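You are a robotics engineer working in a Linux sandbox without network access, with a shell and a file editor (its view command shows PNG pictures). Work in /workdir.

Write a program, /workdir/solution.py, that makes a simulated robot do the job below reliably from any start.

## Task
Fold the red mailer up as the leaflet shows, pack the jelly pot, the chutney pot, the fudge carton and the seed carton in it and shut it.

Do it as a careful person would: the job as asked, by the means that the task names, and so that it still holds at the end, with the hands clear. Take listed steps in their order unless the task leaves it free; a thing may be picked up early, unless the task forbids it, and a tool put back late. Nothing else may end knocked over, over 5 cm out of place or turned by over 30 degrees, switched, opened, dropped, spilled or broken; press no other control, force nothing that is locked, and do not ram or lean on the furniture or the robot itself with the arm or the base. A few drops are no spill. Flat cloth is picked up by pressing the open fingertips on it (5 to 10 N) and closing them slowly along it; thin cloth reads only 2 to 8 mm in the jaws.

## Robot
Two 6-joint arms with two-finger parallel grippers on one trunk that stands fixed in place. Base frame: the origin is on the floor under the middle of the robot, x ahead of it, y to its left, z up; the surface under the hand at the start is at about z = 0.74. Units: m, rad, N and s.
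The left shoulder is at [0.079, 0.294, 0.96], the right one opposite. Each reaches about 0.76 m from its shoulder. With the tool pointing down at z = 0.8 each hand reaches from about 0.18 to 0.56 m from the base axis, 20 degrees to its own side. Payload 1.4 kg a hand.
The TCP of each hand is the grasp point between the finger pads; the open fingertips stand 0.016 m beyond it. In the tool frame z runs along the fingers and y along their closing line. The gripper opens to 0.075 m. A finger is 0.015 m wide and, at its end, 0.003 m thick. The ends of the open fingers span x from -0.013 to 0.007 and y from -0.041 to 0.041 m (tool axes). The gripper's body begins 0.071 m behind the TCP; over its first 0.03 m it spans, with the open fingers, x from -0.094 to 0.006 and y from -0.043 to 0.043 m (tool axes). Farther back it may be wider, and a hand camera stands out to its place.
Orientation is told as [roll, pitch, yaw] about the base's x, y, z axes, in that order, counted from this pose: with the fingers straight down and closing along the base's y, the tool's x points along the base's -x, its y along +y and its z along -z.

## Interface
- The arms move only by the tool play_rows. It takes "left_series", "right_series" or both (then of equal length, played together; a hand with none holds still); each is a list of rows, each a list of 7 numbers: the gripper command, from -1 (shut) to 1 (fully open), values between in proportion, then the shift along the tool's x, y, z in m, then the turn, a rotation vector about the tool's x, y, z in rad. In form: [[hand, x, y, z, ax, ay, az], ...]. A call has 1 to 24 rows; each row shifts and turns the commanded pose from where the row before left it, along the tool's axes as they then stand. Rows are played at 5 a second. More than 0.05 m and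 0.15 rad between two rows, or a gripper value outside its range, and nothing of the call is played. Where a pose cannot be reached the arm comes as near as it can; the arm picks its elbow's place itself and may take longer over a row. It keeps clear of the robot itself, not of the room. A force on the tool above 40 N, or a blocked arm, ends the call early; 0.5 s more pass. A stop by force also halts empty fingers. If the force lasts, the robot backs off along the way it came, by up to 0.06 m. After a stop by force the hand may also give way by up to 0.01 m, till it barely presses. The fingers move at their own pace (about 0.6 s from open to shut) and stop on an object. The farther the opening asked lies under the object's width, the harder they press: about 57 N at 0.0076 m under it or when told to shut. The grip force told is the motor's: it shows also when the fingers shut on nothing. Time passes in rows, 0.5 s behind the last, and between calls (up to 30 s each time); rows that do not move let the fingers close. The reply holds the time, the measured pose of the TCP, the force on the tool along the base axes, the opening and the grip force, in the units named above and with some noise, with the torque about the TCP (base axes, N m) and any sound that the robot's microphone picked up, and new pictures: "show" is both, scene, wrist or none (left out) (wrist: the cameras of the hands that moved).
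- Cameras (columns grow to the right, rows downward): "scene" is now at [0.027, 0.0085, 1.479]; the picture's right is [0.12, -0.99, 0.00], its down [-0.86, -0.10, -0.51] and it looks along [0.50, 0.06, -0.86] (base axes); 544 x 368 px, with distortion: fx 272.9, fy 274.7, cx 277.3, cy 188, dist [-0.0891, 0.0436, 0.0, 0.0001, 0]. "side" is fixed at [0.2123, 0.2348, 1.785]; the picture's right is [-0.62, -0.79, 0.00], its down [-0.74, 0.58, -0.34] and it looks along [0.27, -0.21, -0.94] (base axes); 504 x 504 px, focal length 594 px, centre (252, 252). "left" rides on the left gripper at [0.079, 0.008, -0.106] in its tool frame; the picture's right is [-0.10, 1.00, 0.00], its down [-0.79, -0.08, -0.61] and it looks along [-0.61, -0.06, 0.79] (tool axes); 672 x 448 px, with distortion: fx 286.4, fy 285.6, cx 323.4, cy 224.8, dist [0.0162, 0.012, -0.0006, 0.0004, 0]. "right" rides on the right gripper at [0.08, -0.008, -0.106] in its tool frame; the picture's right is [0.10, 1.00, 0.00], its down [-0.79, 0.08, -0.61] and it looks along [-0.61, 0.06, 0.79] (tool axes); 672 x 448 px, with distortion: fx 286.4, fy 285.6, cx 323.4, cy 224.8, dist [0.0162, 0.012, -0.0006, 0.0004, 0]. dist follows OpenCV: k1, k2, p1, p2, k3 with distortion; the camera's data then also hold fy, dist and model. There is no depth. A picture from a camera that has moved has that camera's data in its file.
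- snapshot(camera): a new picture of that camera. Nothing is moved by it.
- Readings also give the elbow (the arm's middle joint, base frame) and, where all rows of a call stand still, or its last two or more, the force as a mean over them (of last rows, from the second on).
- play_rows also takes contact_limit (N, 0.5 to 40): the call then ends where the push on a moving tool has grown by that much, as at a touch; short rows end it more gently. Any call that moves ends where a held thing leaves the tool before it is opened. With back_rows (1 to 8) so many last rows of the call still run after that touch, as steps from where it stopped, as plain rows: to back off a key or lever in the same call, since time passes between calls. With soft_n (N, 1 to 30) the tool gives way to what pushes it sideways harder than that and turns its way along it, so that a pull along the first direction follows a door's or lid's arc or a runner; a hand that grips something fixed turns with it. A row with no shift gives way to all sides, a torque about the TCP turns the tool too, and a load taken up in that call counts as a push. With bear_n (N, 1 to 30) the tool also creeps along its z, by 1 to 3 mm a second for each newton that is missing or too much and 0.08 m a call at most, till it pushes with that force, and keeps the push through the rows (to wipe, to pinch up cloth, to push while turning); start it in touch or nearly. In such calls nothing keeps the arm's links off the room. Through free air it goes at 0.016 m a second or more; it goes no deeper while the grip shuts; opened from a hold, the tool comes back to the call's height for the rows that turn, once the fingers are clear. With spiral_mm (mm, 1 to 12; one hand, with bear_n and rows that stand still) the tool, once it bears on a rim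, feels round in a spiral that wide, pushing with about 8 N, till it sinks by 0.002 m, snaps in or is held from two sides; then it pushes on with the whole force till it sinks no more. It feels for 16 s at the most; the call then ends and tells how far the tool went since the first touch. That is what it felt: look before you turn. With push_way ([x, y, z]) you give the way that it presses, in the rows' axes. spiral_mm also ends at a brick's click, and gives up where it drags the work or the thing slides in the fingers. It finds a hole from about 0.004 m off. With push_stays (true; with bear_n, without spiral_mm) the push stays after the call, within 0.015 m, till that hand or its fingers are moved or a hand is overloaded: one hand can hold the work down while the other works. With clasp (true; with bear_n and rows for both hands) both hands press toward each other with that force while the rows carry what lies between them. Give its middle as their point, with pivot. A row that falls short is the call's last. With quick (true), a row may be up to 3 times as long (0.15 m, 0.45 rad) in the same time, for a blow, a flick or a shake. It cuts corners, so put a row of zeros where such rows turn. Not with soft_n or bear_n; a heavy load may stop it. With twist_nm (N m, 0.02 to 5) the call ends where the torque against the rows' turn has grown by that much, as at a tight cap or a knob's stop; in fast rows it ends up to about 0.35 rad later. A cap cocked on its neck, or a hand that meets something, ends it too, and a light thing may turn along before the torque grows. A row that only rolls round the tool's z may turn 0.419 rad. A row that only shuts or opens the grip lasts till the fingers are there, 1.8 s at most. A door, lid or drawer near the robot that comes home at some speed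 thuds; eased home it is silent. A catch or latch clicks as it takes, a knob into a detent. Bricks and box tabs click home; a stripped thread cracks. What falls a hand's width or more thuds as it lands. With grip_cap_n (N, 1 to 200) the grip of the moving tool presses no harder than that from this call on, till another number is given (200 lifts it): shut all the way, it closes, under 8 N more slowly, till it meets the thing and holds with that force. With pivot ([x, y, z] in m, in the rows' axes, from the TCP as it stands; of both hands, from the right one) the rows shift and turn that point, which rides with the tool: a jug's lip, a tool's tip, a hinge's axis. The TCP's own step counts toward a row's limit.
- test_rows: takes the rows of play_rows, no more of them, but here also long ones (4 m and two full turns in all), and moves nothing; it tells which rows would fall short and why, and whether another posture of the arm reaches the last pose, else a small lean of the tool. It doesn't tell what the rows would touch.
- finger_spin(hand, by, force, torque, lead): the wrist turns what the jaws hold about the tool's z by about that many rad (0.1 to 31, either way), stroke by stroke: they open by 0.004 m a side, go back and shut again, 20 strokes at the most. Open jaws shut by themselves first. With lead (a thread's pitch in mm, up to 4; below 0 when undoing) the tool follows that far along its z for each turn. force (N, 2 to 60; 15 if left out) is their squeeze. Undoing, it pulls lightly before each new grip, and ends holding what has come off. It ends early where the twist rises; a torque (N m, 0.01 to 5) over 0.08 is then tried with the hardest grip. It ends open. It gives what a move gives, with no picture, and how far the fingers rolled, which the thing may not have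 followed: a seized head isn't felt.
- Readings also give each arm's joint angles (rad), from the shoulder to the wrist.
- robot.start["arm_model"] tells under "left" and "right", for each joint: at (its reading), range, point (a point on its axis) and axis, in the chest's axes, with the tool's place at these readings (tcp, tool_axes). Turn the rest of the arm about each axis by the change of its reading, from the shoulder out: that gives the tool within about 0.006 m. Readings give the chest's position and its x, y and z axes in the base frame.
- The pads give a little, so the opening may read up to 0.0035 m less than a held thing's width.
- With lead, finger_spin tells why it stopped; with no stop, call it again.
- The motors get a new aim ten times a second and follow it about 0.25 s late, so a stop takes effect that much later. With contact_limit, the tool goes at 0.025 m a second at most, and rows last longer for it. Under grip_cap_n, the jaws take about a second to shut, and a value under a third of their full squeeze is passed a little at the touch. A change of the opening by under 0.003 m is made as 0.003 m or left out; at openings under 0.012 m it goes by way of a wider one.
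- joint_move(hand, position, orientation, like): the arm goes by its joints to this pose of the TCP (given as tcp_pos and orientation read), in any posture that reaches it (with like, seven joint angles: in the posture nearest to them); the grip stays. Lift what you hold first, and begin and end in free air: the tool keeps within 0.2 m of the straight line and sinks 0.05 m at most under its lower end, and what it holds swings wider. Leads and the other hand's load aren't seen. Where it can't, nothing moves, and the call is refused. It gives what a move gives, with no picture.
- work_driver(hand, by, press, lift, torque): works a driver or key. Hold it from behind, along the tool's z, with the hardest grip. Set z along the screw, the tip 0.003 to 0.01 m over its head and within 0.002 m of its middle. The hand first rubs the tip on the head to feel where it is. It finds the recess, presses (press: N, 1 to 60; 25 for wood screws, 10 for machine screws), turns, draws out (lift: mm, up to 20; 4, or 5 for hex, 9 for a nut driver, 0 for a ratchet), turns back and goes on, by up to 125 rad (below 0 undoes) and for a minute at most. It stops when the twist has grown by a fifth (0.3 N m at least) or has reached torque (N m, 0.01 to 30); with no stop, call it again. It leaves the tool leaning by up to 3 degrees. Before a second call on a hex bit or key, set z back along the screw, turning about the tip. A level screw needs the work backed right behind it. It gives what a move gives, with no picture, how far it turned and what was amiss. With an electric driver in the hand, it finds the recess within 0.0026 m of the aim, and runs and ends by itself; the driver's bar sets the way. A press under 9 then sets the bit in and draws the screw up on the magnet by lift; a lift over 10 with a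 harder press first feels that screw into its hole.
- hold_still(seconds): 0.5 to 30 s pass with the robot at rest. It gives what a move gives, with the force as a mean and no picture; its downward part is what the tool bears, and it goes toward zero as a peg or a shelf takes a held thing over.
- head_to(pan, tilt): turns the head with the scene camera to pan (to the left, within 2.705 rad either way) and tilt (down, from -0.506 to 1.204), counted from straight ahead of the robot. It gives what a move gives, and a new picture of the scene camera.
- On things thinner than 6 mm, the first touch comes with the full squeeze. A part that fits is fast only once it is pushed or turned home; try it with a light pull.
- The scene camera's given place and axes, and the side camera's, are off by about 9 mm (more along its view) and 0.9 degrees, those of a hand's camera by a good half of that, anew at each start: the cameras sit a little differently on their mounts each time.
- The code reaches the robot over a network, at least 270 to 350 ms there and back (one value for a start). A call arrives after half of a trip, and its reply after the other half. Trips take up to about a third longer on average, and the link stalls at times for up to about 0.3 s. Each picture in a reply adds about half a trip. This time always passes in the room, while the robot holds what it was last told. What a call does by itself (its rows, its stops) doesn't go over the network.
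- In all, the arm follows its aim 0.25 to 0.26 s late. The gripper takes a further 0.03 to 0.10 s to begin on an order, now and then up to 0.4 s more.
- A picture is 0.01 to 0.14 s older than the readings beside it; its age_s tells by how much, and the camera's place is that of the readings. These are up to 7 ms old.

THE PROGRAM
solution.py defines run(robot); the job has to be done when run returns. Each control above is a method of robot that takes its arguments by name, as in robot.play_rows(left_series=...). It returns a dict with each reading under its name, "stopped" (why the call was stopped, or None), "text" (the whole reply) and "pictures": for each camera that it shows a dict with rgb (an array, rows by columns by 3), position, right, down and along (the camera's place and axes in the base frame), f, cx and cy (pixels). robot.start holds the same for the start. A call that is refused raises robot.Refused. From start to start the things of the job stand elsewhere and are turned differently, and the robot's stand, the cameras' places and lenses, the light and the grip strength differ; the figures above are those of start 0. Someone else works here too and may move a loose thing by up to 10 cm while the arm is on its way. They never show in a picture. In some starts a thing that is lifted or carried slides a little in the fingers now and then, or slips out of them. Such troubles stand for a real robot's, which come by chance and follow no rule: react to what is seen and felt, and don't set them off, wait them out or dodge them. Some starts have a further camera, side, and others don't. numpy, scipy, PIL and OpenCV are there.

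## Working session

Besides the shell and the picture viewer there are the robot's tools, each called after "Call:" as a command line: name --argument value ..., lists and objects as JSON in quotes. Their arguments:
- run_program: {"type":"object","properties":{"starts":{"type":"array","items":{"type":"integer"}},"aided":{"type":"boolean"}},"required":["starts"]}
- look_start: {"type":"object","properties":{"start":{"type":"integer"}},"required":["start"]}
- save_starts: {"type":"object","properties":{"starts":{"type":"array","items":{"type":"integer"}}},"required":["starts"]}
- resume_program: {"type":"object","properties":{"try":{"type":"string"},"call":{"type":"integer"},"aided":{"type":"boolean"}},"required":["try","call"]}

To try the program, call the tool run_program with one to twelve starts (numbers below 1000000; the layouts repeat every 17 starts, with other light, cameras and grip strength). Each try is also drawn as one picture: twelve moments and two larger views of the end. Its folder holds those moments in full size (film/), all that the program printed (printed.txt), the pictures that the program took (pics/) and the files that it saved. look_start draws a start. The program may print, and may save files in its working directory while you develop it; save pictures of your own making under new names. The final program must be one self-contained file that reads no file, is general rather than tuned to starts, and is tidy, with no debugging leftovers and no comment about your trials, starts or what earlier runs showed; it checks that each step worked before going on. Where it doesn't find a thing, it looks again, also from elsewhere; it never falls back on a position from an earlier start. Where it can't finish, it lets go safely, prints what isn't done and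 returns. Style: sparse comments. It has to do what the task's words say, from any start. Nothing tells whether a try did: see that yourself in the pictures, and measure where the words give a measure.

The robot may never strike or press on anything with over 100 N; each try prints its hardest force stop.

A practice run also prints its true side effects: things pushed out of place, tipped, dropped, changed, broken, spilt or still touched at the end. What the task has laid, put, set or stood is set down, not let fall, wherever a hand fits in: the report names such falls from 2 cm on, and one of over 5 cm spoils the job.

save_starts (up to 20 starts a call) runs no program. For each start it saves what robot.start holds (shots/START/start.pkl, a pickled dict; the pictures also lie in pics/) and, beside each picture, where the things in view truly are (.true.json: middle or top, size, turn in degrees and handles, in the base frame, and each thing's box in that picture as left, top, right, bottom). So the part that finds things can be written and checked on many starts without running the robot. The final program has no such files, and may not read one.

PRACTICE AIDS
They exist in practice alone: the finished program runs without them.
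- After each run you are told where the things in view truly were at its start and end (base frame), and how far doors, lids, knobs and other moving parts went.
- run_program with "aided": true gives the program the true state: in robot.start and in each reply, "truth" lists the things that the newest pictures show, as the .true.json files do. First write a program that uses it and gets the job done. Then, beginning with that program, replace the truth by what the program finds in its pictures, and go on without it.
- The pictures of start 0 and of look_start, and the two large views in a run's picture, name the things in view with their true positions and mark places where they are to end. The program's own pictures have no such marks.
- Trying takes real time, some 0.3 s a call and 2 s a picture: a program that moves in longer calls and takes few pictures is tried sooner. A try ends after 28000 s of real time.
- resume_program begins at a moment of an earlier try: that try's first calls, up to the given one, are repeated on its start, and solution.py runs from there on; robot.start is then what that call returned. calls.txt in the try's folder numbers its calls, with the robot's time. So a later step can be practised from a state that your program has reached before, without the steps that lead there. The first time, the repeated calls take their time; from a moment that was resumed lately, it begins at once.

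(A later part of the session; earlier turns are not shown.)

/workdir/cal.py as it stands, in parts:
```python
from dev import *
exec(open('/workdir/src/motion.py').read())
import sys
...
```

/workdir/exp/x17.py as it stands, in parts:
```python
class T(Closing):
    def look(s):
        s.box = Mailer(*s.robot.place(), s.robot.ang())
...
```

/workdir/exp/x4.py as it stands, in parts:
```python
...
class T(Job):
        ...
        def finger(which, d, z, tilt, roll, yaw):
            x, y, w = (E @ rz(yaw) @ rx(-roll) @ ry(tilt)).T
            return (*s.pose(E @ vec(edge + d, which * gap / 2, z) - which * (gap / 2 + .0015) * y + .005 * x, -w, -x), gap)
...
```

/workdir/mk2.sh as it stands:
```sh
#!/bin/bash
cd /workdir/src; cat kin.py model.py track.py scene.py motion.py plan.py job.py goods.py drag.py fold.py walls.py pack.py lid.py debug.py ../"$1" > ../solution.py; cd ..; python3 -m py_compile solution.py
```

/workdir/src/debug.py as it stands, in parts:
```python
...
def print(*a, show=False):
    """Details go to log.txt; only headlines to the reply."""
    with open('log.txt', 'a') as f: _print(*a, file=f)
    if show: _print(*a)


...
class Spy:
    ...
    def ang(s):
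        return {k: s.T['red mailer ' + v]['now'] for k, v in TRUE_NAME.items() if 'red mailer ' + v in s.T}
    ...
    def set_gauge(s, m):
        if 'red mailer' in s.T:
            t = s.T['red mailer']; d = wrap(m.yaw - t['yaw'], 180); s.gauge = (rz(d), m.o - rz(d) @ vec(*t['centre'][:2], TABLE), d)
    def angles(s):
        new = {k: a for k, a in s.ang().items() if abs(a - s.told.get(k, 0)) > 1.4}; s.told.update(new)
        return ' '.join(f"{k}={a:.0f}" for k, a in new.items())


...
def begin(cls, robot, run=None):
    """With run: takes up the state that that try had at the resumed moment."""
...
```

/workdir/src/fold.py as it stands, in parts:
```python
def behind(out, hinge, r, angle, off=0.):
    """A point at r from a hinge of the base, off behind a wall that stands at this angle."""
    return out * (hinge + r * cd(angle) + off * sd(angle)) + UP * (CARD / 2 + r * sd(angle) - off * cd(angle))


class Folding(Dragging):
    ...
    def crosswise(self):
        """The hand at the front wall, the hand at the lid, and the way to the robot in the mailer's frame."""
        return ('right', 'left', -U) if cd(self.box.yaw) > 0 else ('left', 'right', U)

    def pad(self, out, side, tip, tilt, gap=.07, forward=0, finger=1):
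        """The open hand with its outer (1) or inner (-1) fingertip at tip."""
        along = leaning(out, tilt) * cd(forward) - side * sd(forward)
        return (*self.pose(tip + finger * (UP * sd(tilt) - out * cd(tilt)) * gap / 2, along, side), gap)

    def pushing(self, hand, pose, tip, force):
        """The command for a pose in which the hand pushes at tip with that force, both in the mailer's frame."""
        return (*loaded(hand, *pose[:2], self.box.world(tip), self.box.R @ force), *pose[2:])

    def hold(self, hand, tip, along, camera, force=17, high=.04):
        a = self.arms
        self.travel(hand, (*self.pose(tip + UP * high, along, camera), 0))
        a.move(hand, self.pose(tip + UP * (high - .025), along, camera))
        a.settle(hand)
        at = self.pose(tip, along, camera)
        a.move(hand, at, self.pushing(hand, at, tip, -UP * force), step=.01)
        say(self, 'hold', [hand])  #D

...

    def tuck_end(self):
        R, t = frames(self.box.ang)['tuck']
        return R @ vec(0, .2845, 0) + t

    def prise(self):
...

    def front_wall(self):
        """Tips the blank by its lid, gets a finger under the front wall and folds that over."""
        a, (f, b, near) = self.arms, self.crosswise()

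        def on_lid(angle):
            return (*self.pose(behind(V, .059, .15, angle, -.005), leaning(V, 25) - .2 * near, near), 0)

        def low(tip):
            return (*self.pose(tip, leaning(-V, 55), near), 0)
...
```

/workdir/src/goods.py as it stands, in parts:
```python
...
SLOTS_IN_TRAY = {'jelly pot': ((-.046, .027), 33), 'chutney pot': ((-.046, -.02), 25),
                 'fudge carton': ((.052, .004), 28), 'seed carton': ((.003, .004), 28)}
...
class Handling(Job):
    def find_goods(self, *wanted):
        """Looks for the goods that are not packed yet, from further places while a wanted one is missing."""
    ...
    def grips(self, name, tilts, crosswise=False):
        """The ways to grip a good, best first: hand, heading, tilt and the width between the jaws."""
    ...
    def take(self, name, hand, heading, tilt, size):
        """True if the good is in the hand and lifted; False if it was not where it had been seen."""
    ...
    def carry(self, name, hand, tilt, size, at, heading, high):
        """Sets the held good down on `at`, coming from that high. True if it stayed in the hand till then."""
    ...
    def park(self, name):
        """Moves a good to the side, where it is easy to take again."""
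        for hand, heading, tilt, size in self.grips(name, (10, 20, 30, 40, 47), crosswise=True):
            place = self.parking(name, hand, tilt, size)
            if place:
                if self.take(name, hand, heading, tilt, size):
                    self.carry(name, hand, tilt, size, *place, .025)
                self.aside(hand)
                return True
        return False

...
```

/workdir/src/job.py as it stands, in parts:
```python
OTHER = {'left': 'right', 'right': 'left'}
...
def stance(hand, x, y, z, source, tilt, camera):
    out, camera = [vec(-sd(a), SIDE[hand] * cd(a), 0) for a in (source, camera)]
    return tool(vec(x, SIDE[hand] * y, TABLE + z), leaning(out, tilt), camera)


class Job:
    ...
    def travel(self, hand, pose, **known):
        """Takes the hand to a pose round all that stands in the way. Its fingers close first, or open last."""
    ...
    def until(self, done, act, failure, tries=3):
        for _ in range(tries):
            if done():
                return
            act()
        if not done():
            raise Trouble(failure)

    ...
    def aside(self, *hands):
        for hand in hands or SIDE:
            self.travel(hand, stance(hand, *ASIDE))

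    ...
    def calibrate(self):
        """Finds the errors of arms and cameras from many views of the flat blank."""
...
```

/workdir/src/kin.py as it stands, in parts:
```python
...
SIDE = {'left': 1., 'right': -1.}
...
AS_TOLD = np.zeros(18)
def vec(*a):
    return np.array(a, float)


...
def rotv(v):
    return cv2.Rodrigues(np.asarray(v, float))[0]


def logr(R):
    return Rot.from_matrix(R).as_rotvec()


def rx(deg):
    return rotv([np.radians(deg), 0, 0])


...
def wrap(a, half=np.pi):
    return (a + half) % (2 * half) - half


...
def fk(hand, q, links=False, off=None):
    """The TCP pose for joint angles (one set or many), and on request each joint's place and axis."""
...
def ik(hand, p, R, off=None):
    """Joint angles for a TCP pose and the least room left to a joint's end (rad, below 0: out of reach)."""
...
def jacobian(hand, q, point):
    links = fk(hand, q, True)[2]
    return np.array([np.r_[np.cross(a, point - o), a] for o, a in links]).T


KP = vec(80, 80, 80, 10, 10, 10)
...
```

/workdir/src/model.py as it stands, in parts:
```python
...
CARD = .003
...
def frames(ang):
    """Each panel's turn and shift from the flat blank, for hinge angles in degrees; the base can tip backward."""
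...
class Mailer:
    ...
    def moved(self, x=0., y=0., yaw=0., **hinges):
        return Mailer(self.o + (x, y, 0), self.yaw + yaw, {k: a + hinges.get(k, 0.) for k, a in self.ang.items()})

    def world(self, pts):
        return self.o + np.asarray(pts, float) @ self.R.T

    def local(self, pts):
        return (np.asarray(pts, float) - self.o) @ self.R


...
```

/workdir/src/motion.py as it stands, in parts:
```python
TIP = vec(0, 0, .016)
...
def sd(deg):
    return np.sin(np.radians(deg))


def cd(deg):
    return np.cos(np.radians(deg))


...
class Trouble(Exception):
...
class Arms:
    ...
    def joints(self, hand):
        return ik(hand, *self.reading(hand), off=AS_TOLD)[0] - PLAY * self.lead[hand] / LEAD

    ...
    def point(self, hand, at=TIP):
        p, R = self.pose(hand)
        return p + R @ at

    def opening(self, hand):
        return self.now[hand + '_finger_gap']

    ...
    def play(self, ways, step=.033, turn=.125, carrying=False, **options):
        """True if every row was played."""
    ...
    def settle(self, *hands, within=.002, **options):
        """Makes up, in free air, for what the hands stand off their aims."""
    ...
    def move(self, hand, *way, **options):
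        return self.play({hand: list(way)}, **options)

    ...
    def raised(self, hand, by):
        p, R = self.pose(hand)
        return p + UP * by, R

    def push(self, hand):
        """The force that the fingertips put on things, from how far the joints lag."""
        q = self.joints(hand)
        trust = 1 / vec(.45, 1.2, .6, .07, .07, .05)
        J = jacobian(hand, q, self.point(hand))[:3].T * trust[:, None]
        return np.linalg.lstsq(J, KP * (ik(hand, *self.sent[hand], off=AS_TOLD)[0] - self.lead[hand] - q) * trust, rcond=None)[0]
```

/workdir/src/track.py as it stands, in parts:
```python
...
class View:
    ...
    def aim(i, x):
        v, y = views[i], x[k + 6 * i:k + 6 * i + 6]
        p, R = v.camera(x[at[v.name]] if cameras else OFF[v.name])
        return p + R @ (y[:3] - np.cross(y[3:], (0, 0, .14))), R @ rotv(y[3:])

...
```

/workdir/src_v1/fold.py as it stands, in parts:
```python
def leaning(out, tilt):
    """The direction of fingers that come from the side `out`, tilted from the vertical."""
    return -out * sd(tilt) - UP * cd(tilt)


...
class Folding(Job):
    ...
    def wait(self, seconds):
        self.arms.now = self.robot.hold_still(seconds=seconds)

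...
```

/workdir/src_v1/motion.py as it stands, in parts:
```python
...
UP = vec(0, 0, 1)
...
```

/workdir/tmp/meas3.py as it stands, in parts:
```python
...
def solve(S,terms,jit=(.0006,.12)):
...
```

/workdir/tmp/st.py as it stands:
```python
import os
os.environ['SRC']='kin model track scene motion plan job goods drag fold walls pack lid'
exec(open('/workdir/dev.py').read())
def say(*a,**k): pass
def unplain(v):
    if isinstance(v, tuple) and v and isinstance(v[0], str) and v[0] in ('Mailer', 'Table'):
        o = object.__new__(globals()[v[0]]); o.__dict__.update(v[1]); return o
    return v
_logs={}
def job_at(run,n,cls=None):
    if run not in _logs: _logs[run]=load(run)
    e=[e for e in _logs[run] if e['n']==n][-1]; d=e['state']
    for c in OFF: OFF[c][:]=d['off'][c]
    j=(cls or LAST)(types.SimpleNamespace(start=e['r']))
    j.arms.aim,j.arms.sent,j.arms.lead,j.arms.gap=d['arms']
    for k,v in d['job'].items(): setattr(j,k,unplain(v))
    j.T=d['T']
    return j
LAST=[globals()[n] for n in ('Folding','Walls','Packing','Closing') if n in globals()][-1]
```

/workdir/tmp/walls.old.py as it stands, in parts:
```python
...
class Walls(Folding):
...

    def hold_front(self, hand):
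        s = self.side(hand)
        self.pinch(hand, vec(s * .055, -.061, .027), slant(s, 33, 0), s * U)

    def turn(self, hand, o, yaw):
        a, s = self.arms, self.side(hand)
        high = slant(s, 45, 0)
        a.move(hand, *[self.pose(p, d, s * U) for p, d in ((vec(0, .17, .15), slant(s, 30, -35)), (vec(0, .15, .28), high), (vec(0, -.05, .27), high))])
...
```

```bash
cd /workdir && for r in 037 040 044; do echo "== $r"; cut -c1-210 runs/${r}_start9/printed.txt | grep '^#' | sed 's/  */ /g' | head -48; done; python3 - <<'E'
exec(open('/workdir/tmp/st.py').read())
j=job_at('059_start9',140)
for h in SIDE:
    for st in ((.35,.05,.03,0,33,0),(.4,.13,.04,30,40,30),(.4,.1,.03,90,28,90),(.42,.03,.15,0,50,0)):
        q=ik(h,*stance(h,*st))[0]; p,R=fk(h,q); p0,R0_=fk(h,q,off=AS_TOLD)
        print(h,st,((p+R@TIP-p0-R0_@TIP-j.robot.gauge[1] if 0 else p+R@TIP-p0-R0_@TIP-vec(.005,.003,0))*1e3).round(),np.degrees(logr(R@R0_.T)).round(1))
E
```

```text
== 037
#7 pinch r[ 0 -61 28] F[-0. -0.2 0.2] g2 | M[0 2 1] y0 t0 | front=90 back=79 lid=8 fearR=-1 fearL=-1
#8 turned r[ 4 -63 27] F[-1.3 0.4 -3.1] g2 | M[ 5 -6 3] y-1 t1 | front=91 back=77 lid=8 fearR=-1 outerR=1 fearL=-1
#15 pinch r[ 57 -63 26] F[ 0.4 -0. -5.7] g2 | M[-1 -6 2] y1 t0 | front=90 back=76 lid=8 fearR=-1 fearL=-1
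#19 ear l[-104 23 32] F[-0.1 -0.2 1.4] g0 | M[0 0 1] y0 t0 | front=90 back=76? lid=8? fearR=-1 fearL=-1 bearL=95
#21 off l[-147 -7 91] F[-3. -1.2 2.1] g0 | M[0 0 1] y0 t0 | front=90 back=76? lid=8? fearR=-1 fearL=-1 bearL=52
#26 ear l[-63 43 37] F[ 0.4 0.8 -2.4] g0 | M[0 0 1] y0 t0 | front=90 back=79 lid=8 fearR=-1 fearL=-1 bearL=52
#28 off l[-135 -13 101] F[ 0.1 -0. -0.9] g0 | M[0 0 1] y0 t0 | front=90 back=79? lid=8? fearR=-1 fearL=-1 bearL=52
#31 ear l[-63 -26 29] F[ 1. -0.2 -3.7] g0 | M[2 2 1] y-2 t0 | front=90 back=78 lid=8? fearR=-1 fearL=152 bearL=52
#33 off l[-136 25 77] F[-0.1 0.2 -1.2] g0 | M[1 0 1] y0 t0 | front=91 back=78? lid=8? fearR=-1 fearL=90 bearL=52
#40 pinch l[-56 -61 25] F[-0.4 -0.4 -4.1] g2 | M[0 1 1] y-1 t0 | front=84 back=76 lid=8 fearR=-1 fearL=90 bearL=52
#45 ear r[105 25 34] F[-1. 0.2 0.4] g0 | M[0 0 1] y0 t0 | front=84 back=76? lid=8? fearR=-1 bearR=84 wingR=-1 fearL=90 bearL=52
#47 off r[148 -10 91] F[ 1.1 -0.2 1.5] g0 | M[0 0 1] y0 t0 | front=84 back=76? lid=8? fearR=-1 bearR=46 wingR=-1 fearL=90 bearL=52
#51 ear r[68 40 30] F[-0.5 0.1 0.2] g0 | M[0 0 1] y0 t0 | front=84 back=73 lid=7 fearR=-1 bearR=143 wingR=-1 fearL=90 bearL=52?
#53 off r[135 -14 97] F[-0.4 0.6 -1.1] g0 | M[0 0 1] y0 t0 | front=84 back=73? lid=7? fearR=-1 bearR=84 wingR=-1 fearL=90 bearL=52
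#55 ear r[ 69 -35 31] F[-1.3 0.1 -2.5] g0 | M[0 1 1] y1 t0 | front=84 back=73 lid=7? fearR=151 bearR=84 wingR=-1? fearL=90 bearL=52
#57 off r[138 21 86] F[-0.8 0.6 -2.5] g0 | M[0 1 1] y1 t0 | front=84 back=73? lid=7? fearR=89 bearR=84 wingR=-1 fearL=90 bearL=52
== 040
#4 righted l[-56 -61 27] F[-0.9 -1. -3.1] g2 r[100 51 94] F[-0.7 -2. -1.3] g0 | M[ 1 -2 1] y-1 t0 | front=88 back=73 lid=9 fearR=89 bearR=84 wingR=4 fearL=90 bearL=52
#8 let go l[-56 -61 27] F[-0.9 -0.9 -3.2] g2 r[222 112 121] F[-1.7 0.7 -1.8] g0 | M[ 1 -2 1] y-1 t0 | back=82 wingR=2
#12 tipped l[-59 -59 39] F[-0.3 -0.3 1.1] g2 r[244 0 7] F[ 0.3 -0.1 0. ] g0 | M[-2 0 12] y-1 t5 | front=85 outerL=3
#13 under l[-60 -59 38] F[ 0.1 -0.3 0.6] g2 r[210 2 7] F[-0.9 0.1 -0.6] g0 | M[-4 1 12] y0 t5 | 
#14 down l[-60 -60 27] F[-0.3 -1. -3.7] g2 r[209 2 7] F[-0.5 0. -0.2] g0 | M[-5 1 1] y0 t0 | front=88 outerR=7 topR=4 innerR=3 outerL=1
#15 up15 r[205 4 22] F[-1.6 0. -0.2] g6 | M[-5 1 2] y0 t0 | outerR=12 topR=9 innerR=8
#16 up30 r[195 5 44] F[ 0. -0.8 0.9] g14 | M[-5 1 2] y0 t0 | outerR=24
#17 up45 r[183 4 63] F[ 0. -0.8 1. ] g20 | M[-5 1 2] y0 t1 | outerR=37
#18 up60 r[166 4 78] F[-1.2 -0.1 0.2] g26 | M[-5 1 2] y0 t0 | outerR=51
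#19 up75 r[145 4 88] F[-1.7 -0. -1.4] g34 | M[-5 1 2] y0 t0 | outerR=65
#20 up90 r[121 2 91] F[-2.2 0.7 -1.7] g39 | M[-5 1 2] y0 t0 | bearR=87 outerR=80
#21 roll22 r[107 -5 82] F[-0.6 -0.2 -0.3] g55 | M[-5 1 2] y0 t0 | fearR=90 bearR=90 outerR=90
#23 roll45 r[98 -2 73] F[-1.7 0.5 -2.5] g60 | M[-5 1 1] y0 t0 | topR=21 innerR=13
#24 roll68 r[87 -2 64] F[ 0.3 0. -2. ] g60 | M[-5 1 1] y0 t0 | bearR=92 topR=44
#26 roll90 r[82 -2 52] F[ 1.1 0.2 -2.6] g58 | M[-5 1 1] y0 t0 | bearR=95 topR=68
#27 roll112 r[81 -2 45] F[-0. 1.9 -6.2] g49 | M[-5 1 1] y0 t0 | bearR=98 topR=75 innerR=31
#29 roll135 r[81 1 37] F[ 0.6 1.6 -5.1] g40 | M[-5 1 1] y0 t0 | bearR=93 innerR=55
#30 roll160 r[86 3 29] F[ 0.7 1.2 -3.6] g26 | M[-5 1 1] y0 t0 | bearR=89 outerR=88 innerR=80
#31 roll180 r[92 4 29] F[-0. 0.1 -0.3] g11 | M[-5 1 2] y0 t0 | topR=69 innerR=107
#32 shut r[95 4 28] F[-0.5 2.2 -6.1] g9 | M[-5 2 2] y0 t0 | topR=74
#33 pressed r[94 2 27] F[ -0.2 1.9 -12.7] g9 | M[-4 2 2] y0 t0 | 
#36 end l[-54 -61 28] F[-0.3 -1. -4.6] g2 r[100 -1 96] F[-0.1 -1. 2.2] g40 | M[0 0 2] y0 t0 | innerR=106
== 044
#7 pinch r[ 99 -14 29] F[ 0.7 -0.6 -5. ] g9 | M[1 1 2] y0 t0 | 
#14 ear l[-78 39 28] F[ 0.8 0.6 -0.6] g0 | M[0 0 3] y0 t1 | back=88 topR=95 bearL=150
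#16 off l[-137 -19 92] F[ 2.1 3.1 -4.8] g0 | M[0 0 4] y0 t1 | bearL=88
#21 tipped l[-244 1 8] F[ 0.1 0.1 -0.3] g0 r[104 -17 34] F[-0.4 0.8 -0.9] g9 | M[ 3 -7 15] y1 t5 | 
#22 under l[-209 2 9] F[ 0.8 0.5 -0.4] g0 r[104 -17 34] F[-0.4 0.8 -0.9] g9 | M[ 3 -7 15] y1 t5 | 
#23 down l[-210 2 8] F[ 0.9 0.6 -0.2] g0 r[104 -19 29] F[-0.2 0.4 -6.9] g9 | M[ 7 -5 2] y1 t0 | outerL=6 innerL=2
#25 upright l[-122 1 89] F[ 1.7 0.5 -0.1] g40 | M[1 0 2] y-1 t0 | outerL=85 topL=7 innerL=6
#27 rolled l[-94 -1 34] F[ 0.1 -0.5 -3. ] g40 | M[0 0 1] y0 t0 | bearL=90 outerL=90 innerL=17
#28 deep l[-102 -3 10] F[ 1.3 -0.6 -5. ] g28 | M[0 0 1] y0 t0 | innerL=58
#29 0 0.028 l[-101 -2 9] F[1.2 0.2 0. ] g28 | M[0 0 1] y0 t0 | 
#31 4 0.022 l[-101 -3 9] F[ 1.1 0.6 -0.8] g22 | M[1 2 2] y0 t0 | outerL=89 innerL=83
#32 9 0.016 l[-102 -1 9] F[ 1.8 0.7 -2. ] g15 | M[3 3 2] y-1 t0 | innerL=98
#33 9 0.011 l[-103 0 9] F[ 1.4 0.3 -1.3] g14 | M[3 3 2] y-1 t0 | innerL=102
#34 4 0 l[-109 -2 9] F[ 1.3 0.2 -1.7] g9 | M[-1 3 2] y0 t0 | innerL=110
#35 0 0 l[-108 -2 10] F[ 0.5 -0.1 -0.2] g8 | M[1 3 2] y0 t0 | outerL=90 innerL=108
#40 hold l[-106 -40 27] F[-3.1 -1.5 -3.7] g0 | M[-5 -2 2] y1 t0 | innerL=98
#44 end l[-97 -36 57] F[-0.5 0.3 -0.5] g0 r[ 99 -13 30] F[-0.3 0.8 -8.5] g9 | M[0 0 2] y0 t0 | topL=81
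left (0.35, 0.05, 0.03, 0, 33, 0) [  1. -11.   6.] [-0.8 -6.  -1.6]
left (0.4, 0.13, 0.04, 30, 40, 30) [ 2. -6. 11.] [ 0.7 -6.1 -1.2]
left (0.4, 0.1, 0.03, 90, 28, 90) [  0. -10.  10.] [-0.2 -5.1 -1.5]
left (0.42, 0.03, 0.15, 0, 50, 0) [-1. -9.  7.] [-0.2 -6.5 -1.1]
right (0.35, 0.05, 0.03, 0, 33, 0) [-2. -3. -0.] [1.3 0.6 0. ]
right (0.4, 0.13, 0.04, 30, 40, 30) [-2. -2.  2.] [ 1.5 -0.1  0.6]
right (0.4, 0.1, 0.03, 90, 28, 90) [-1. -3. -2.] [1.3 0.5 0.2]
right (0.42, 0.03, 0.15, 0, 50, 0) [-2. -2.  2.] [1.5 0.2 0.3]
```

```bash
cd /workdir && python3 - <<'E'
s=open('src/goods.py').read()
s=s.replace("(10, 20, 30, 40, 47), crosswise=True","(10, 20, 30, 40, 47, 0, -30), crosswise=True")
open('src/goods.py','w').write(s)
s=open('src/motion.py').read()
s=s.replace('''    def push(self, hand):''','''    def lacking(self, hand, tip):
        """The force that would bring the fingertips from where they are to tip."""
        J = jacobian(hand, self.joints(hand), self.point(hand))[:3]
        return np.linalg.solve(J / KP @ J.T + np.eye(3) / 1500, tip - self.point(hand))

    def push(self, hand):''')
open('src/motion.py','w').write(s)
s=open('src/fold.py').read()
i=s.index("    def hold(self"); j=s.index("    def tuck_end")
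s=s[:i]+'''    def finger(self, hand, tip, along, camera, force=0 * U):
        return self.pushing(hand, (*self.pose(tip, along, camera), 0), tip, force)

    def hold(self, hand, tip, along, camera, force=17, high=.04):
        a = self.arms
        self.travel(hand, self.finger(hand, tip + UP * high, along, camera))
        a.move(hand, self.pose(tip + UP * (high - .025), along, camera))
        a.settle(hand)
        a.move(hand, self.pose(tip, along, camera), self.finger(hand, tip, along, camera, -UP * force), step=.01)
        say(self, 'hold', [hand])  #D

    def release(self, hand, by=.05):
        a = self.arms
        a.move(hand, a.raised(hand, .004), a.raised(hand, by), step=.02)

    def on_panel(self, name, point, **angles):
        """Where a point of the flat blank is with hinges at these angles, and its panel's turn."""
        R, shift = frames({**self.box.ang, **angles})[name]
        return R @ np.asarray(point, float) + shift, R

    def at_flap(self, hand, name, at, angle, along, camera):
        """The shut hand behind the point `at` of a flap that stands at this angle."""
        return self.finger(hand, self.on_panel(name, (*at, -.0035), **{name: angle})[0], along, camera)

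    def bend(self, hand, name, at, force, stages, seconds):
        """Folds a flap through stages (angle, fingers, camera), pushing harder where the hand falls behind,
        lets the crease take a set, and backs off as the flap springs back."""
        a, m, extra = self.arms, self.box, np.zeros(3)
        for angle, *turn in stages + stages[-1:]:
            tip, R = self.on_panel(name, (*at, -.0035), **{name: angle})
            bent = np.clip((angle - m.ang[name]) / (12 + m.ang[name] / 2), 0, 1)
            a.move(hand, self.finger(hand, tip, *turn, R[:, 2] * force * bent + extra), step=.012)
            say(self, f'{name} {angle} {np.round(tip * 1e3)}', [hand])  #D
            extra += .8 * a.lacking(hand, m.world(tip)) @ m.R * (bent > 0)
            extra *= min(1, (force + 1.5) / (np.linalg.norm(extra) + 1e-9))
        self.wait(seconds)
        a.move(hand, *[self.at_flap(hand, name, at, *stage) for stage in stages[::-1] if stage[0] > stages[-1][0] / 2 - 22], step=.02)

'''+s[j:]
s=s.replace('''        R, t = frames(self.box.ang)['tuck']
        return R @ vec(0, .2845, 0) + t
''','''        return self.on_panel('tuck', (0, .2845, 0))[0]
''')
i=s.index("    def front_wall(self")
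s=s[:i]+'''    def see_saw(self):
        """Tips the blank by its lid to get a finger under the front wall."""
        a, (f, b, near) = self.arms, self.crosswise()

        def on_lid(angle):
            return self.finger(b, behind(V, .059, .15, angle, -.005), leaning(V, 25) - .2 * near, near)

        def low(v, z):
            return self.finger(f, near * .022 + vec(0, v, z), leaning(-V, 55), near)

        self.travel(f, low(-.15, .03))
        a.move(f, low(-.15, .012))
        self.travel(b, on_lid(self.box.ang['back'] + 40))
        a.move(b, *[on_lid(x) for x in (60, 45, 30, 15)], step=.015)
        say(self, 'tipped')  #D
        a.move(f, low(-.085, .008), step=.015)
        a.move(b, *[on_lid(x) for x in (30, 50, 75)], step=.015)
        self.look(base=15)

    def front_wall(self):
        a, (f, b, near) = self.arms, self.crosswise()
        turn, u = (leaning(-V, 55), near), .022 * near[0]
        if self.box.ang['front'] < 30:
            self.see_saw()
        else:
            self.travel(f, self.at_flap(f, 'front', (u, -.14), 20, *turn))
        self.hold(b, vec(u, .003, CARD), leaning(V, 25) - .15 * near, near, high=.06)
        a.move(f, self.at_flap(f, 'front', (u, -.103), 18, *turn), step=.012)
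        self.look(base=0, front=max(22, self.box.ang['front']))
        self.bend(f, 'front', (u, -.103), 5.3, [(x, *turn) for x in (35, 52, 69, 86, 103, 120, 138)], 6)
        a.move(f, self.at_flap(f, 'front', (u, -.15), 40, *turn))
        self.release(b, .09)
        self.look(front=81)
        say(self, 'front')  #D

    def back_wall(self):
        a, (f, b, near) = self.arms, self.crosswise()

        def stages(*angles):
            return [(x, leaning(V, np.clip(125 - .8 * x, 15, 55)), near) for x in angles]

        def under(r, angle):
            return self.at_flap(b, 'back', (0, .059 + r), *stages(angle)[0])

        def block(v, z):
            return self.finger(f, near * .022 + vec(0, v, z), leaning(-V, 55), near)

        if self.box.ang['back'] < 43:
            self.travel(b, under(.25, 22))
            a.move(b, under(.13, 30))
            self.look(base=0)
            self.hold(f, vec(0, .01, CARD), leaning(-V, 25) - .15 * near, near, high=.06)
            self.look(base=0)
            self.bend(b, 'back', (0, .149), 2.4, stages(45, 62, 78, 92, 104), 3)
            self.release(f, .08)
            self.look(back=50)
        else:
            self.travel(b, under(.11, self.box.ang['back'] - 20))
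        self.travel(f, block(-.095, .02))
        a.move(f, block(-.066, .008))
        say(self, 'block')  #D
        self.bend(b, 'back', (0, .117), 3.8, stages(55, 72, 89, 106, 123, 139), 8)
        a.play({b: [under(.11, 50)], f: [block(-.12, .04)]})
        self.look(back=83, lid=8)
        say(self, 'back')  #D

    def end_walls(self):
        self.until(lambda: self.box.ang['back'] > 26, self.raise_lid, 'the lid does not stay up')
        self.until(lambda: self.box.ang['front'] > 72, self.front_wall, 'the front wall does not stay up')
        self.until(lambda: self.box.ang['back'] > 72, self.back_wall, 'the back wall does not stay up')
'''
open('src/fold.py','w').write(s)
E
cat > src/walls.py <<'E'


def side_of(hand):
    """With the lid away from the robot: the sign of u on this hand's side, and that side's letter."""
    return (-1, 'L') if hand == 'left' else (1, 'R')


def slant(s, lean, forward):
    """Fingers that come from the mailer's side s and from its front, by these angles."""
    return -s * U * np.tan(np.radians(lean)) + V * np.tan(np.radians(forward)) - UP


class Walls(Folding):
    """Turns the ears in and rolls the side walls over them, with the lid away from the robot."""

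    def pinch(self, hand, tip, along, camera, force=6, gap=.045):
        a, at = self.arms, self.pose(tip, along, camera)
        self.travel(hand, (*self.pose(tip + UP * .05, along, camera), gap))
        a.settle(hand)
        a.move(hand, at, step=.02)
        a.move(hand, *[(*at, g) for g in (.012, .012, 0, 0, 0)], self.finger(hand, tip, along, camera, -UP * force))
        say(self, 'pinch', [hand])  #D

    def unpinch(self, hand, gap=.04, by=.055):
        a = self.arms
        at = a.pose(hand)
        a.move(hand, at, *[(*at, gap)] * 3, a.raised(hand, by), step=.02)

    def hold_front(self, hand, lean=33):
        s, _ = side_of(hand)
        self.pinch(hand, vec(s * .055, -.0605, .027), slant(s, lean, 0), s * U)
        self.look(front=89)

    def turn(self):
        """Takes the mailer by its front wall and turns its lid away from the robot."""
        a, m, hand = self.arms, self.box, 'left' if cd(self.box.yaw) > 0 else 'right'
        s, _ = side_of(hand)
        tip, turn, way = vec(0, -.061, .027), (slant(s, 18, 0), s * U), []
        self.pinch(hand, tip, *turn, force=0)
        for f in np.linspace(0, 1, 9):
            self.box = m.moved(*(vec(.41, 0) - m.o[:2]) * f ** 3, f * wrap(-90 - m.yaw, 180))
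            way.append(self.pose(tip + UP * .002, *turn))
        a.move(hand, *way, self.pose(tip, *turn), turn=.08)
        say(self, 'turned', [hand])  #D
        self.unpinch(hand)
        self.aside()
        self.look(front=86, back=78)

    def ear(self, hand, wall, camera, stages, seconds):
        a, (s, letter), t = self.arms, side_of(hand), 1 if wall == 'back' else -1
        name = wall[0] + 'ear' + letter
        stages = [(angle, slant(s, lean, forward), camera) for angle, lean, forward in stages if angle > self.box.ang[name] - 50]

        def beside(stage, r, z):
            return self.at_flap(hand, name, (s * (.1 + r), t * (.059 + z)), *stage)

        self.travel(hand, beside(stages[0], .08, .05))
        a.move(hand, beside(stages[0], .075, .025), beside(stages[0], .035, .025))
        a.settle(hand)
        self.bend(hand, name, (s * .135, t * .084), 1.7, stages[1:], seconds)
        last = next(stage for stage in stages if stage[0] > stages[-1][0] / 2 - 22)
        a.move(hand, beside(last, .06, .035), beside(last, .085, .065), step=.02)
        self.look(**{name: .57 * stages[-1][0]})
        say(self, 'off', [hand])  #D

    def ears(self, hand):
        s, letter = side_of(hand)

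        def back():
            if self.box.ang['bear' + letter] < 38:
                self.ear(hand, 'back', -V, ((-25, 48, 0), (5, 48, 0), (30, 48, 10), (60, 48, 25), (80, 48, 40), (95, 48, 45)), 2)
            else:
                self.ear(hand, 'back', s * U, ((20, 45, 35), (45, 40, 32), (70, 35, 28), (90, 30, 28), (112, 25, 28), (133, 20, 28), (152, 20, 28)), 5)

        def front():
            self.ear(hand, 'front', s * U, ((-25, 30, 15), (0, 30, 15), (22, 30, 12), (45, 30, 8), (68, 28, 5), (90, 25, 3), (112, 22, 0), (133, 20, 0), (152, 20, 0)), 5)

        self.until(lambda: self.box.ang['bear' + letter] > 76, back, 'a back ear does not stay in', 4)
        self.until(lambda: self.box.ang['fear' + letter] > 76, front, 'a front ear does not stay in')

    def right_back_wall(self, hand):
        """Pushes the back wall upright from behind."""
        a, (s, _) = self.arms, side_of(hand)

        def at(u, v, z=.09):
            return self.finger(hand, vec(s * u, v, z), slant(s, 48, 0), -V)

        self.travel(hand, at(.1, .115))
        a.move(hand, at(.1, .035), step=.012)
        say(self, 'righted')  #D
        self.wait(1)
        a.move(hand, at(.1, .1), step=.008)
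        self.look(back=84)

    def tipped(self, pose, out, angle):
        """A holding hand's pose with the mailer's side `out` raised by that angle."""
        m = self.box
        turn, pivot = rotv(m.R @ np.cross(out, UP) * np.radians(angle)), m.world(-out * .16)
        return pivot + turn @ (pose[0] - pivot) + UP * .004, turn @ pose[1]

    def inner_finger(self, hand, tip, tilt, gap, force=0 * U, forward=28):
        return self.pushing(hand, self.pad(side_of(hand)[0] * U, -V, tip, tilt, gap, forward, -1), tip, force)

    def raise_side(self, hand):
        """Stands a side flap up. The holding hand tips the mailer a little, so that a finger gets under the flap."""
        a, holder, (s, letter) = self.arms, OTHER[hand], side_of(hand)
        out = s * U

        def low(u, z=.008):
            return self.inner_finger(hand, out * u + UP * z, 48, 0, forward=10)

        self.travel(hand, low(.25, .04))
        a.move(hand, low(.245))
        a.settle(hand)
        down, level = a.aim[holder], a.pose(holder)
        a.move(holder, level, *[self.tipped(level, out, 4.5)] * 2, step=.01)
        say(self, 'tipped')  #D
        a.move(hand, low(.205), step=.012)
        a.move(holder, level, down, step=.01)
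        say(self, 'down')  #D
        self.look(**{'outer' + letter: 7})
        a.move(hand, *[self.inner_finger(hand, behind(out, .103, .1, x, .005), 48 - x / 20, x / 90 * .04,
                                         1.3 * (UP * cd(x) - out * sd(x)), 10 + x / 5) for x in range(15, 91, 15)], step=.012)
        self.look(**{'outer' + letter: 84, 'top' + letter: 8, 'inner' + letter: 7})
        say(self, 'upright', [hand])  #D

    def roll_side(self, hand):
        """Rolls the inner wall over with one finger and squeezes it against the outer wall."""
        a, (s, letter) = self.arms, side_of(hand)
        out = s * U

        def rolled(bend, tilt, gap, push):
            tip = (out * (.103 - .0068 * sd(bend / 2) - .038 * sd(bend) + .003 * cd(bend))
                   + UP * (.0597 + .0068 * cd(bend / 2) + .038 * cd(bend) + .003 * sd(bend)))
            return self.inner_finger(hand, tip, tilt, gap, -push * (UP * sd(bend) + out * max(0, cd(bend))))

        def astride(z, tilt, gap, down=0):
            tip = out * .1045 + UP * z
            return self.pushing(hand, self.pad(out, -V, tip, tilt, gap, 28), tip, -UP * down)

        a.move(hand, *[rolled(*x) for x in ((22, 42, .055, 3), (45, 40, .06, 3), (68, 35, .06, 3), (90, 30, .058, 3),
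                                            (112, 18, .049, 4), (135, 6, .04, 6))], step=.008)
        say(self, 'rolled', [hand])  #D
        a.move(hand, astride(.026, 0, .032, 7), *[astride(.017, 0, .028, 7)] * 2, step=.006)
        say(self, 'deep', [hand])  #D
        z = np.clip(self.box.local(a.point(hand))[2], .012, .025)
        for tilt, gap in ((0, .028), (4, .022), (9, .016), (9, .011), (4, 0), (0, 0)):
            a.move(hand, *[astride(z, tilt, gap)] * 2)
            say(self, f'{tilt} {gap}', [hand])  #D
        tight = a.opening(hand) < .0115
        self.unpinch(hand, .03, .065)
        self.look(**{'outer' + letter: 90, 'top' + letter: 75, 'inner' + letter: 105})
        return tight

    def seat(self, hand):
        """Presses the tabs home with the back of a finger on the wall's top."""
        s, _ = side_of(hand)
        self.hold(hand, vec(s * .083, 0, .0625), slant(s, 55, 0), -V, force=19)
        self.wait(1)
        say(self, 'seated', [hand])  #D
        self.release(hand, .03)

    def side_wall(self, hand):
        if self.box.ang['back'] < 82:
            self.right_back_wall(hand)
        self.raise_side(hand)
        self.roll_side(hand)
        self.seat(hand)
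        self.look()
        say(self, 'side', [hand])  #D

    def hold_side(self, hand):
        self.pinch(hand, vec(side_of(hand)[0] * .0995, -.01, .032), slant(0, 0, 28), -V, force=8)
        self.look()
E
cat > src/pack.py <<'E'


class Packing(Walls):
    def lean_lid(self, hand):
        """Leans the lid back, out of the hands' way."""
        a, (s, _) = self.arms, side_of(hand)

        def at(angle, r=.09):
            return self.finger(hand, vec(s * .04, .0575 + r * sd(angle), .06 + r * cd(angle)), slant(s, 20, 62), -V)

        self.travel(hand, at(-40, .11))
        a.move(hand, *[at(x) for x in (-20, 0, 20, 42)], step=.02)
        self.wait(2)
        say(self, 'leant', [hand])  #D
        a.move(hand, at(20), at(-10), at(-40, .11), step=.025)
        self.look(lid=-15)

    def pack(self, name):
        slot, tilt = SLOTS_IN_TRAY[name]
        self.find_goods(name)
        ways = self.grips(name, (tilt, tilt + 5, tilt - 5))
        if not ways:
            if not self.park(name):
                raise Trouble(f'the {name} cannot be gripped where it is')
            return
        hand, heading, tilt, size = ways[0]
        if self.take(name, hand, heading, tilt, size):
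            if self.carry(name, hand, tilt, size, self.box.world((*slot, CARD)), self.box.yaw + 90, .075):
                self.packed.append(name)
                self.look()
        self.aside(hand)

    def pack_all(self):
        self.lean_lid('right')
        self.aside()
        self.look()
        for name in SLOTS_IN_TRAY:
            self.until(lambda: name in self.packed, lambda: self.pack(name), f'the {name} is not packed', 5)
E
cat > src/lid.py <<'E'


def coming(s, azimuth, tilt):
    """Fingers and camera of a hand that comes from the mailer's side s (azimuth 0) or from its front (90)."""
    out = s * U * cd(azimuth) - V * sd(azimuth)
    return leaning(out, tilt), out


class Closing(Packing):
    def tuck_grip(self, hand, lid=0, tuck=0, out=0., down=0):
        s, _ = side_of(hand)
        along = vec(-s * sd(38), -cd(38), 0)
        tip, R = self.on_panel('tuck', vec(s * .028, .256, CARD / 2) - along * out, lid=lid, tuck=tuck)
        return self.pushing(hand, self.pose(tip, R @ along, s * U), tip, vec(0, sd(lid) * .8, -1) * down)

    def hold_tuck(self, hand):
        """Takes the lid by its tuck flap and holds it upright."""
        a, lid, tuck = self.arms, self.box.ang['lid'], self.box.ang['tuck']
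        self.travel(hand, (*self.tuck_grip(hand, lid, tuck, .06), .05))
        a.settle(hand)
        at = self.tuck_grip(hand, lid, tuck)
        a.move(hand, at, *[(*at, gap) for gap in (.012, .012, 0, 0, 0)], self.tuck_grip(hand, down=5), step=.02)
        self.look(lid=0, tuck=0)
        say(self, 'tuck held', [hand])  #D

    def let_tuck_go(self, hand, tuck=0):
        a = self.arms
        at = a.pose(hand)
        a.move(hand, at, *[(*at, .04)] * 3, self.tuck_grip(hand, 0, tuck, .07), step=.02)

    def wing(self, hand):
        a, (s, letter) = self.arms, side_of(hand)
        name = 'wing' + letter
        stages = [(angle, *coming(s, azimuth, 50)) for angle, azimuth in
                  ((-30, -14), (0, -14), (25, -9), (50, 4), (75, 20), (100, 37), (125, 52), (152, 66)) if angle > self.box.ang[name] - 55]

        def beside(stage, r):
            return self.at_flap(hand, name, (s * (.092 + r), .183), *stage)

        self.travel(hand, beside(stages[0], .08))
        a.move(hand, beside(stages[0], .037))
        a.settle(hand)
        self.bend(hand, name, (s * .129, .183), 3.2, stages[1:], 5)
        a.move(hand, beside((55, *coming(s, 8, 50)), .05), beside((50, *coming(s, 5, 50)), .1), step=.02)
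        self.look(**{name: 92})
        say(self, 'off', [hand])  #D

    def turn_tuck(self, hand):
        """Turns the held tuck flap over; the lid leans back to add to what the wrist can turn."""
        a = self.arms
        for lid, tuck in ((0, 30), (-8, 65), (-22, 97), (-35, 112), (-45, 124)):
            a.move(hand, self.tuck_grip(hand, lid, tuck, down=2))
            say(self, f'turn {lid} {tuck}', [hand])  #D
        self.wait(6)
        a.move(hand, *[self.tuck_grip(hand, lid, tuck, down=1) for lid, tuck in ((-30, 105), (-10, 84), (3, 74))])
        say(self, 'back', [hand])  #D
        self.let_tuck_go(hand, 72)
        self.look(lid=0, tuck=68)
        say(self, 'let go', [hand])  #D

    def fork(self, hand, lid, tuck, inward=0., closing=0., wider=0., up=0., r=.035):
        """The open hand with its front fingertip on the tuck flap and its rear one on the lid."""
        s, pitch = side_of(hand)[0], .55 * max(lid, 0)
        tip = self.on_panel('tuck', (s * .02, .232 + r, -.001), tuck=tuck, lid=lid)[0] + UP * up
        gap = (r * sd(tuck) + .003) / cd(lid - pitch) + wider
        pose = self.pose(tip + rx(pitch) @ V * gap / 2, rx(pitch) @ slant(s, 35, 0), s * U)
        return self.pushing(hand, (*pose, gap), tip, rx(lid) @ (-inward * UP - closing * V))

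    def on_lid(self, hand, z, force=0., u=.05):
        s, _ = side_of(hand)
        return self.finger(hand, vec(s * u, -.02, z), *coming(s, 15, 45), -UP * force)

    def shut(self, hand):
        a, other, lid, tuck = self.arms, OTHER[hand], self.box.ang['lid'], self.box.ang['tuck']
        self.travel(other, self.on_lid(other, .13, u=.17))
        self.travel(hand, self.fork(hand, lid, tuck, up=.04, r=.04, wider=.016))
        a.move(hand, self.fork(hand, lid, tuck, up=.012, r=.04, wider=.016))
        a.settle(hand)
        a.move(hand, self.fork(hand, lid, tuck, r=.04, wider=.016), step=.01)
        for x in ((0, 85, 2.5, 0, .016), (0, 100, 4.5, 0, .016), (0, 112, 6.5, 0, .016), (0, 112, 6.5), (15, 112, 5, 1), (32, 112, 4, 1.5),
                  (48, 112, 3, 2), (60, 112, 2.5, 2), (70, 110, 2, 2.2), (78, 103, 2, 2.5)):
            a.move(hand, *[self.fork(hand, *x)] * 2, step=.01)
            say(self, f'fork {x}', [hand])  #D
        a.move(other, self.on_lid(other, .115), self.on_lid(other, .08, 3), step=.015)
        say(self, 'over')  #D
        p, R = a.pose(hand)
        a.move(hand, (p - R[:, 2] * .01, R), (p - R[:, 2] * .08, R), step=.012)
        say(self, 'out')  #D
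        for z, f in ((.07, 4), (.061, 5), (.061, 10)):
            a.move(other, *[self.on_lid(other, z, f)] * 2, step=.01)
            say(self, f'press {f}', [other])  #D
        self.wait(4)
        a.move(other, self.on_lid(other, .065), self.on_lid(other, .13), step=.015)
        self.look(lid=90, tuck=90)
        say(self, 'off', [other])  #D
E
cat > exp/y2.py <<'E'


class T(Truthful, Closing): pass
RESUME, UPTO = None, None
def run(robot):
    j = begin(T, robot, RESUME); L, R = 'left', 'right'
    def cal(): j.calibrate(); j.robot.set_gauge(j.box)
    def seq(*fs): return lambda: [f(*a) for f, *a in fs]
    def wings(h): j.until(lambda: j.box.ang['wing' + side_of(h)[1]] > 85, lambda: j.wing(h), 'wing')
    stages(j, [('cal', cal), ('room', j.make_room), ('drag', j.drag), ('ends', j.end_walls), ('turn', j.turn),
               ('earsR', seq((j.hold_front, L), (j.ears, R), (j.unpinch, L))), ('earsL', seq((j.aside, L), (j.hold_front, R), (j.ears, L))),
               ('sideL', seq((j.side_wall, L), (j.unpinch, R), (j.aside, R))), ('sideR', seq((j.hold_side, L), (j.side_wall, R), (j.unpinch, L))),
               ('pack', j.pack_all), ('wingR', seq((j.hold_tuck, L), (wings, R), (j.let_tuck_go, L), (j.aside, L), (j.look,))),
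               ('wingL', seq((j.hold_tuck, R), (wings, L))), ('tuck', seq((j.hold_front, L, 45), (j.turn_tuck, R), (j.unpinch, L), (j.look,))),
               ('shut', seq((j.shut, R), (j.aside,), (j.look,))), ('end', lambda: 0)], UPTO)
E
./mk2.sh exp/y2.py; sed -n 1,60p exp/x17.py
```

```text
class T(Closing):
    def look(s):
        s.box = Mailer(*s.robot.place(), s.robot.ang())
def run(robot):
    j = begin(T, robot, '052_start9', 18); a = j.arms; j.look()
    j.unpinch('left', .03, .04); a.move('left', j.pose(vec(-.15, -.07, .12), slant(-1, 45, 0), -U)); j.look()
    j.shut('right'); j.wait(5); j.robot.snapshot(camera='scene'); j.look(); say(j, 'end')
```

```bash
cd /workdir && python3 - <<'E'
s=open('src/walls.py').read()
s=s.replace('''    def hold_front(self, hand, lean=33):
        s, _ = side_of(hand)
        self.pinch(hand, vec(s * .055, -.0605, .027), slant(s, lean, 0), s * U)
''','''    def hold_front(self, hand):
        s, _ = side_of(hand)
        if self.packed:
            self.pinch(hand, vec(s * .048, -.0605, .04), slant(s, 45, 0), s * U, 7, .03)
        else:
            self.pinch(hand, vec(s * .055, -.0605, .027), slant(s, 33, 0), s * U)
''')
open('src/walls.py','w').write(s)
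s=open('exp/y2.py').read().replace("(j.hold_front, L, 45)","(j.hold_front, L)")
open('exp/y2.py','w').write(s)
E
./mk2.sh exp/y2.py
```

```text
(no output)
```

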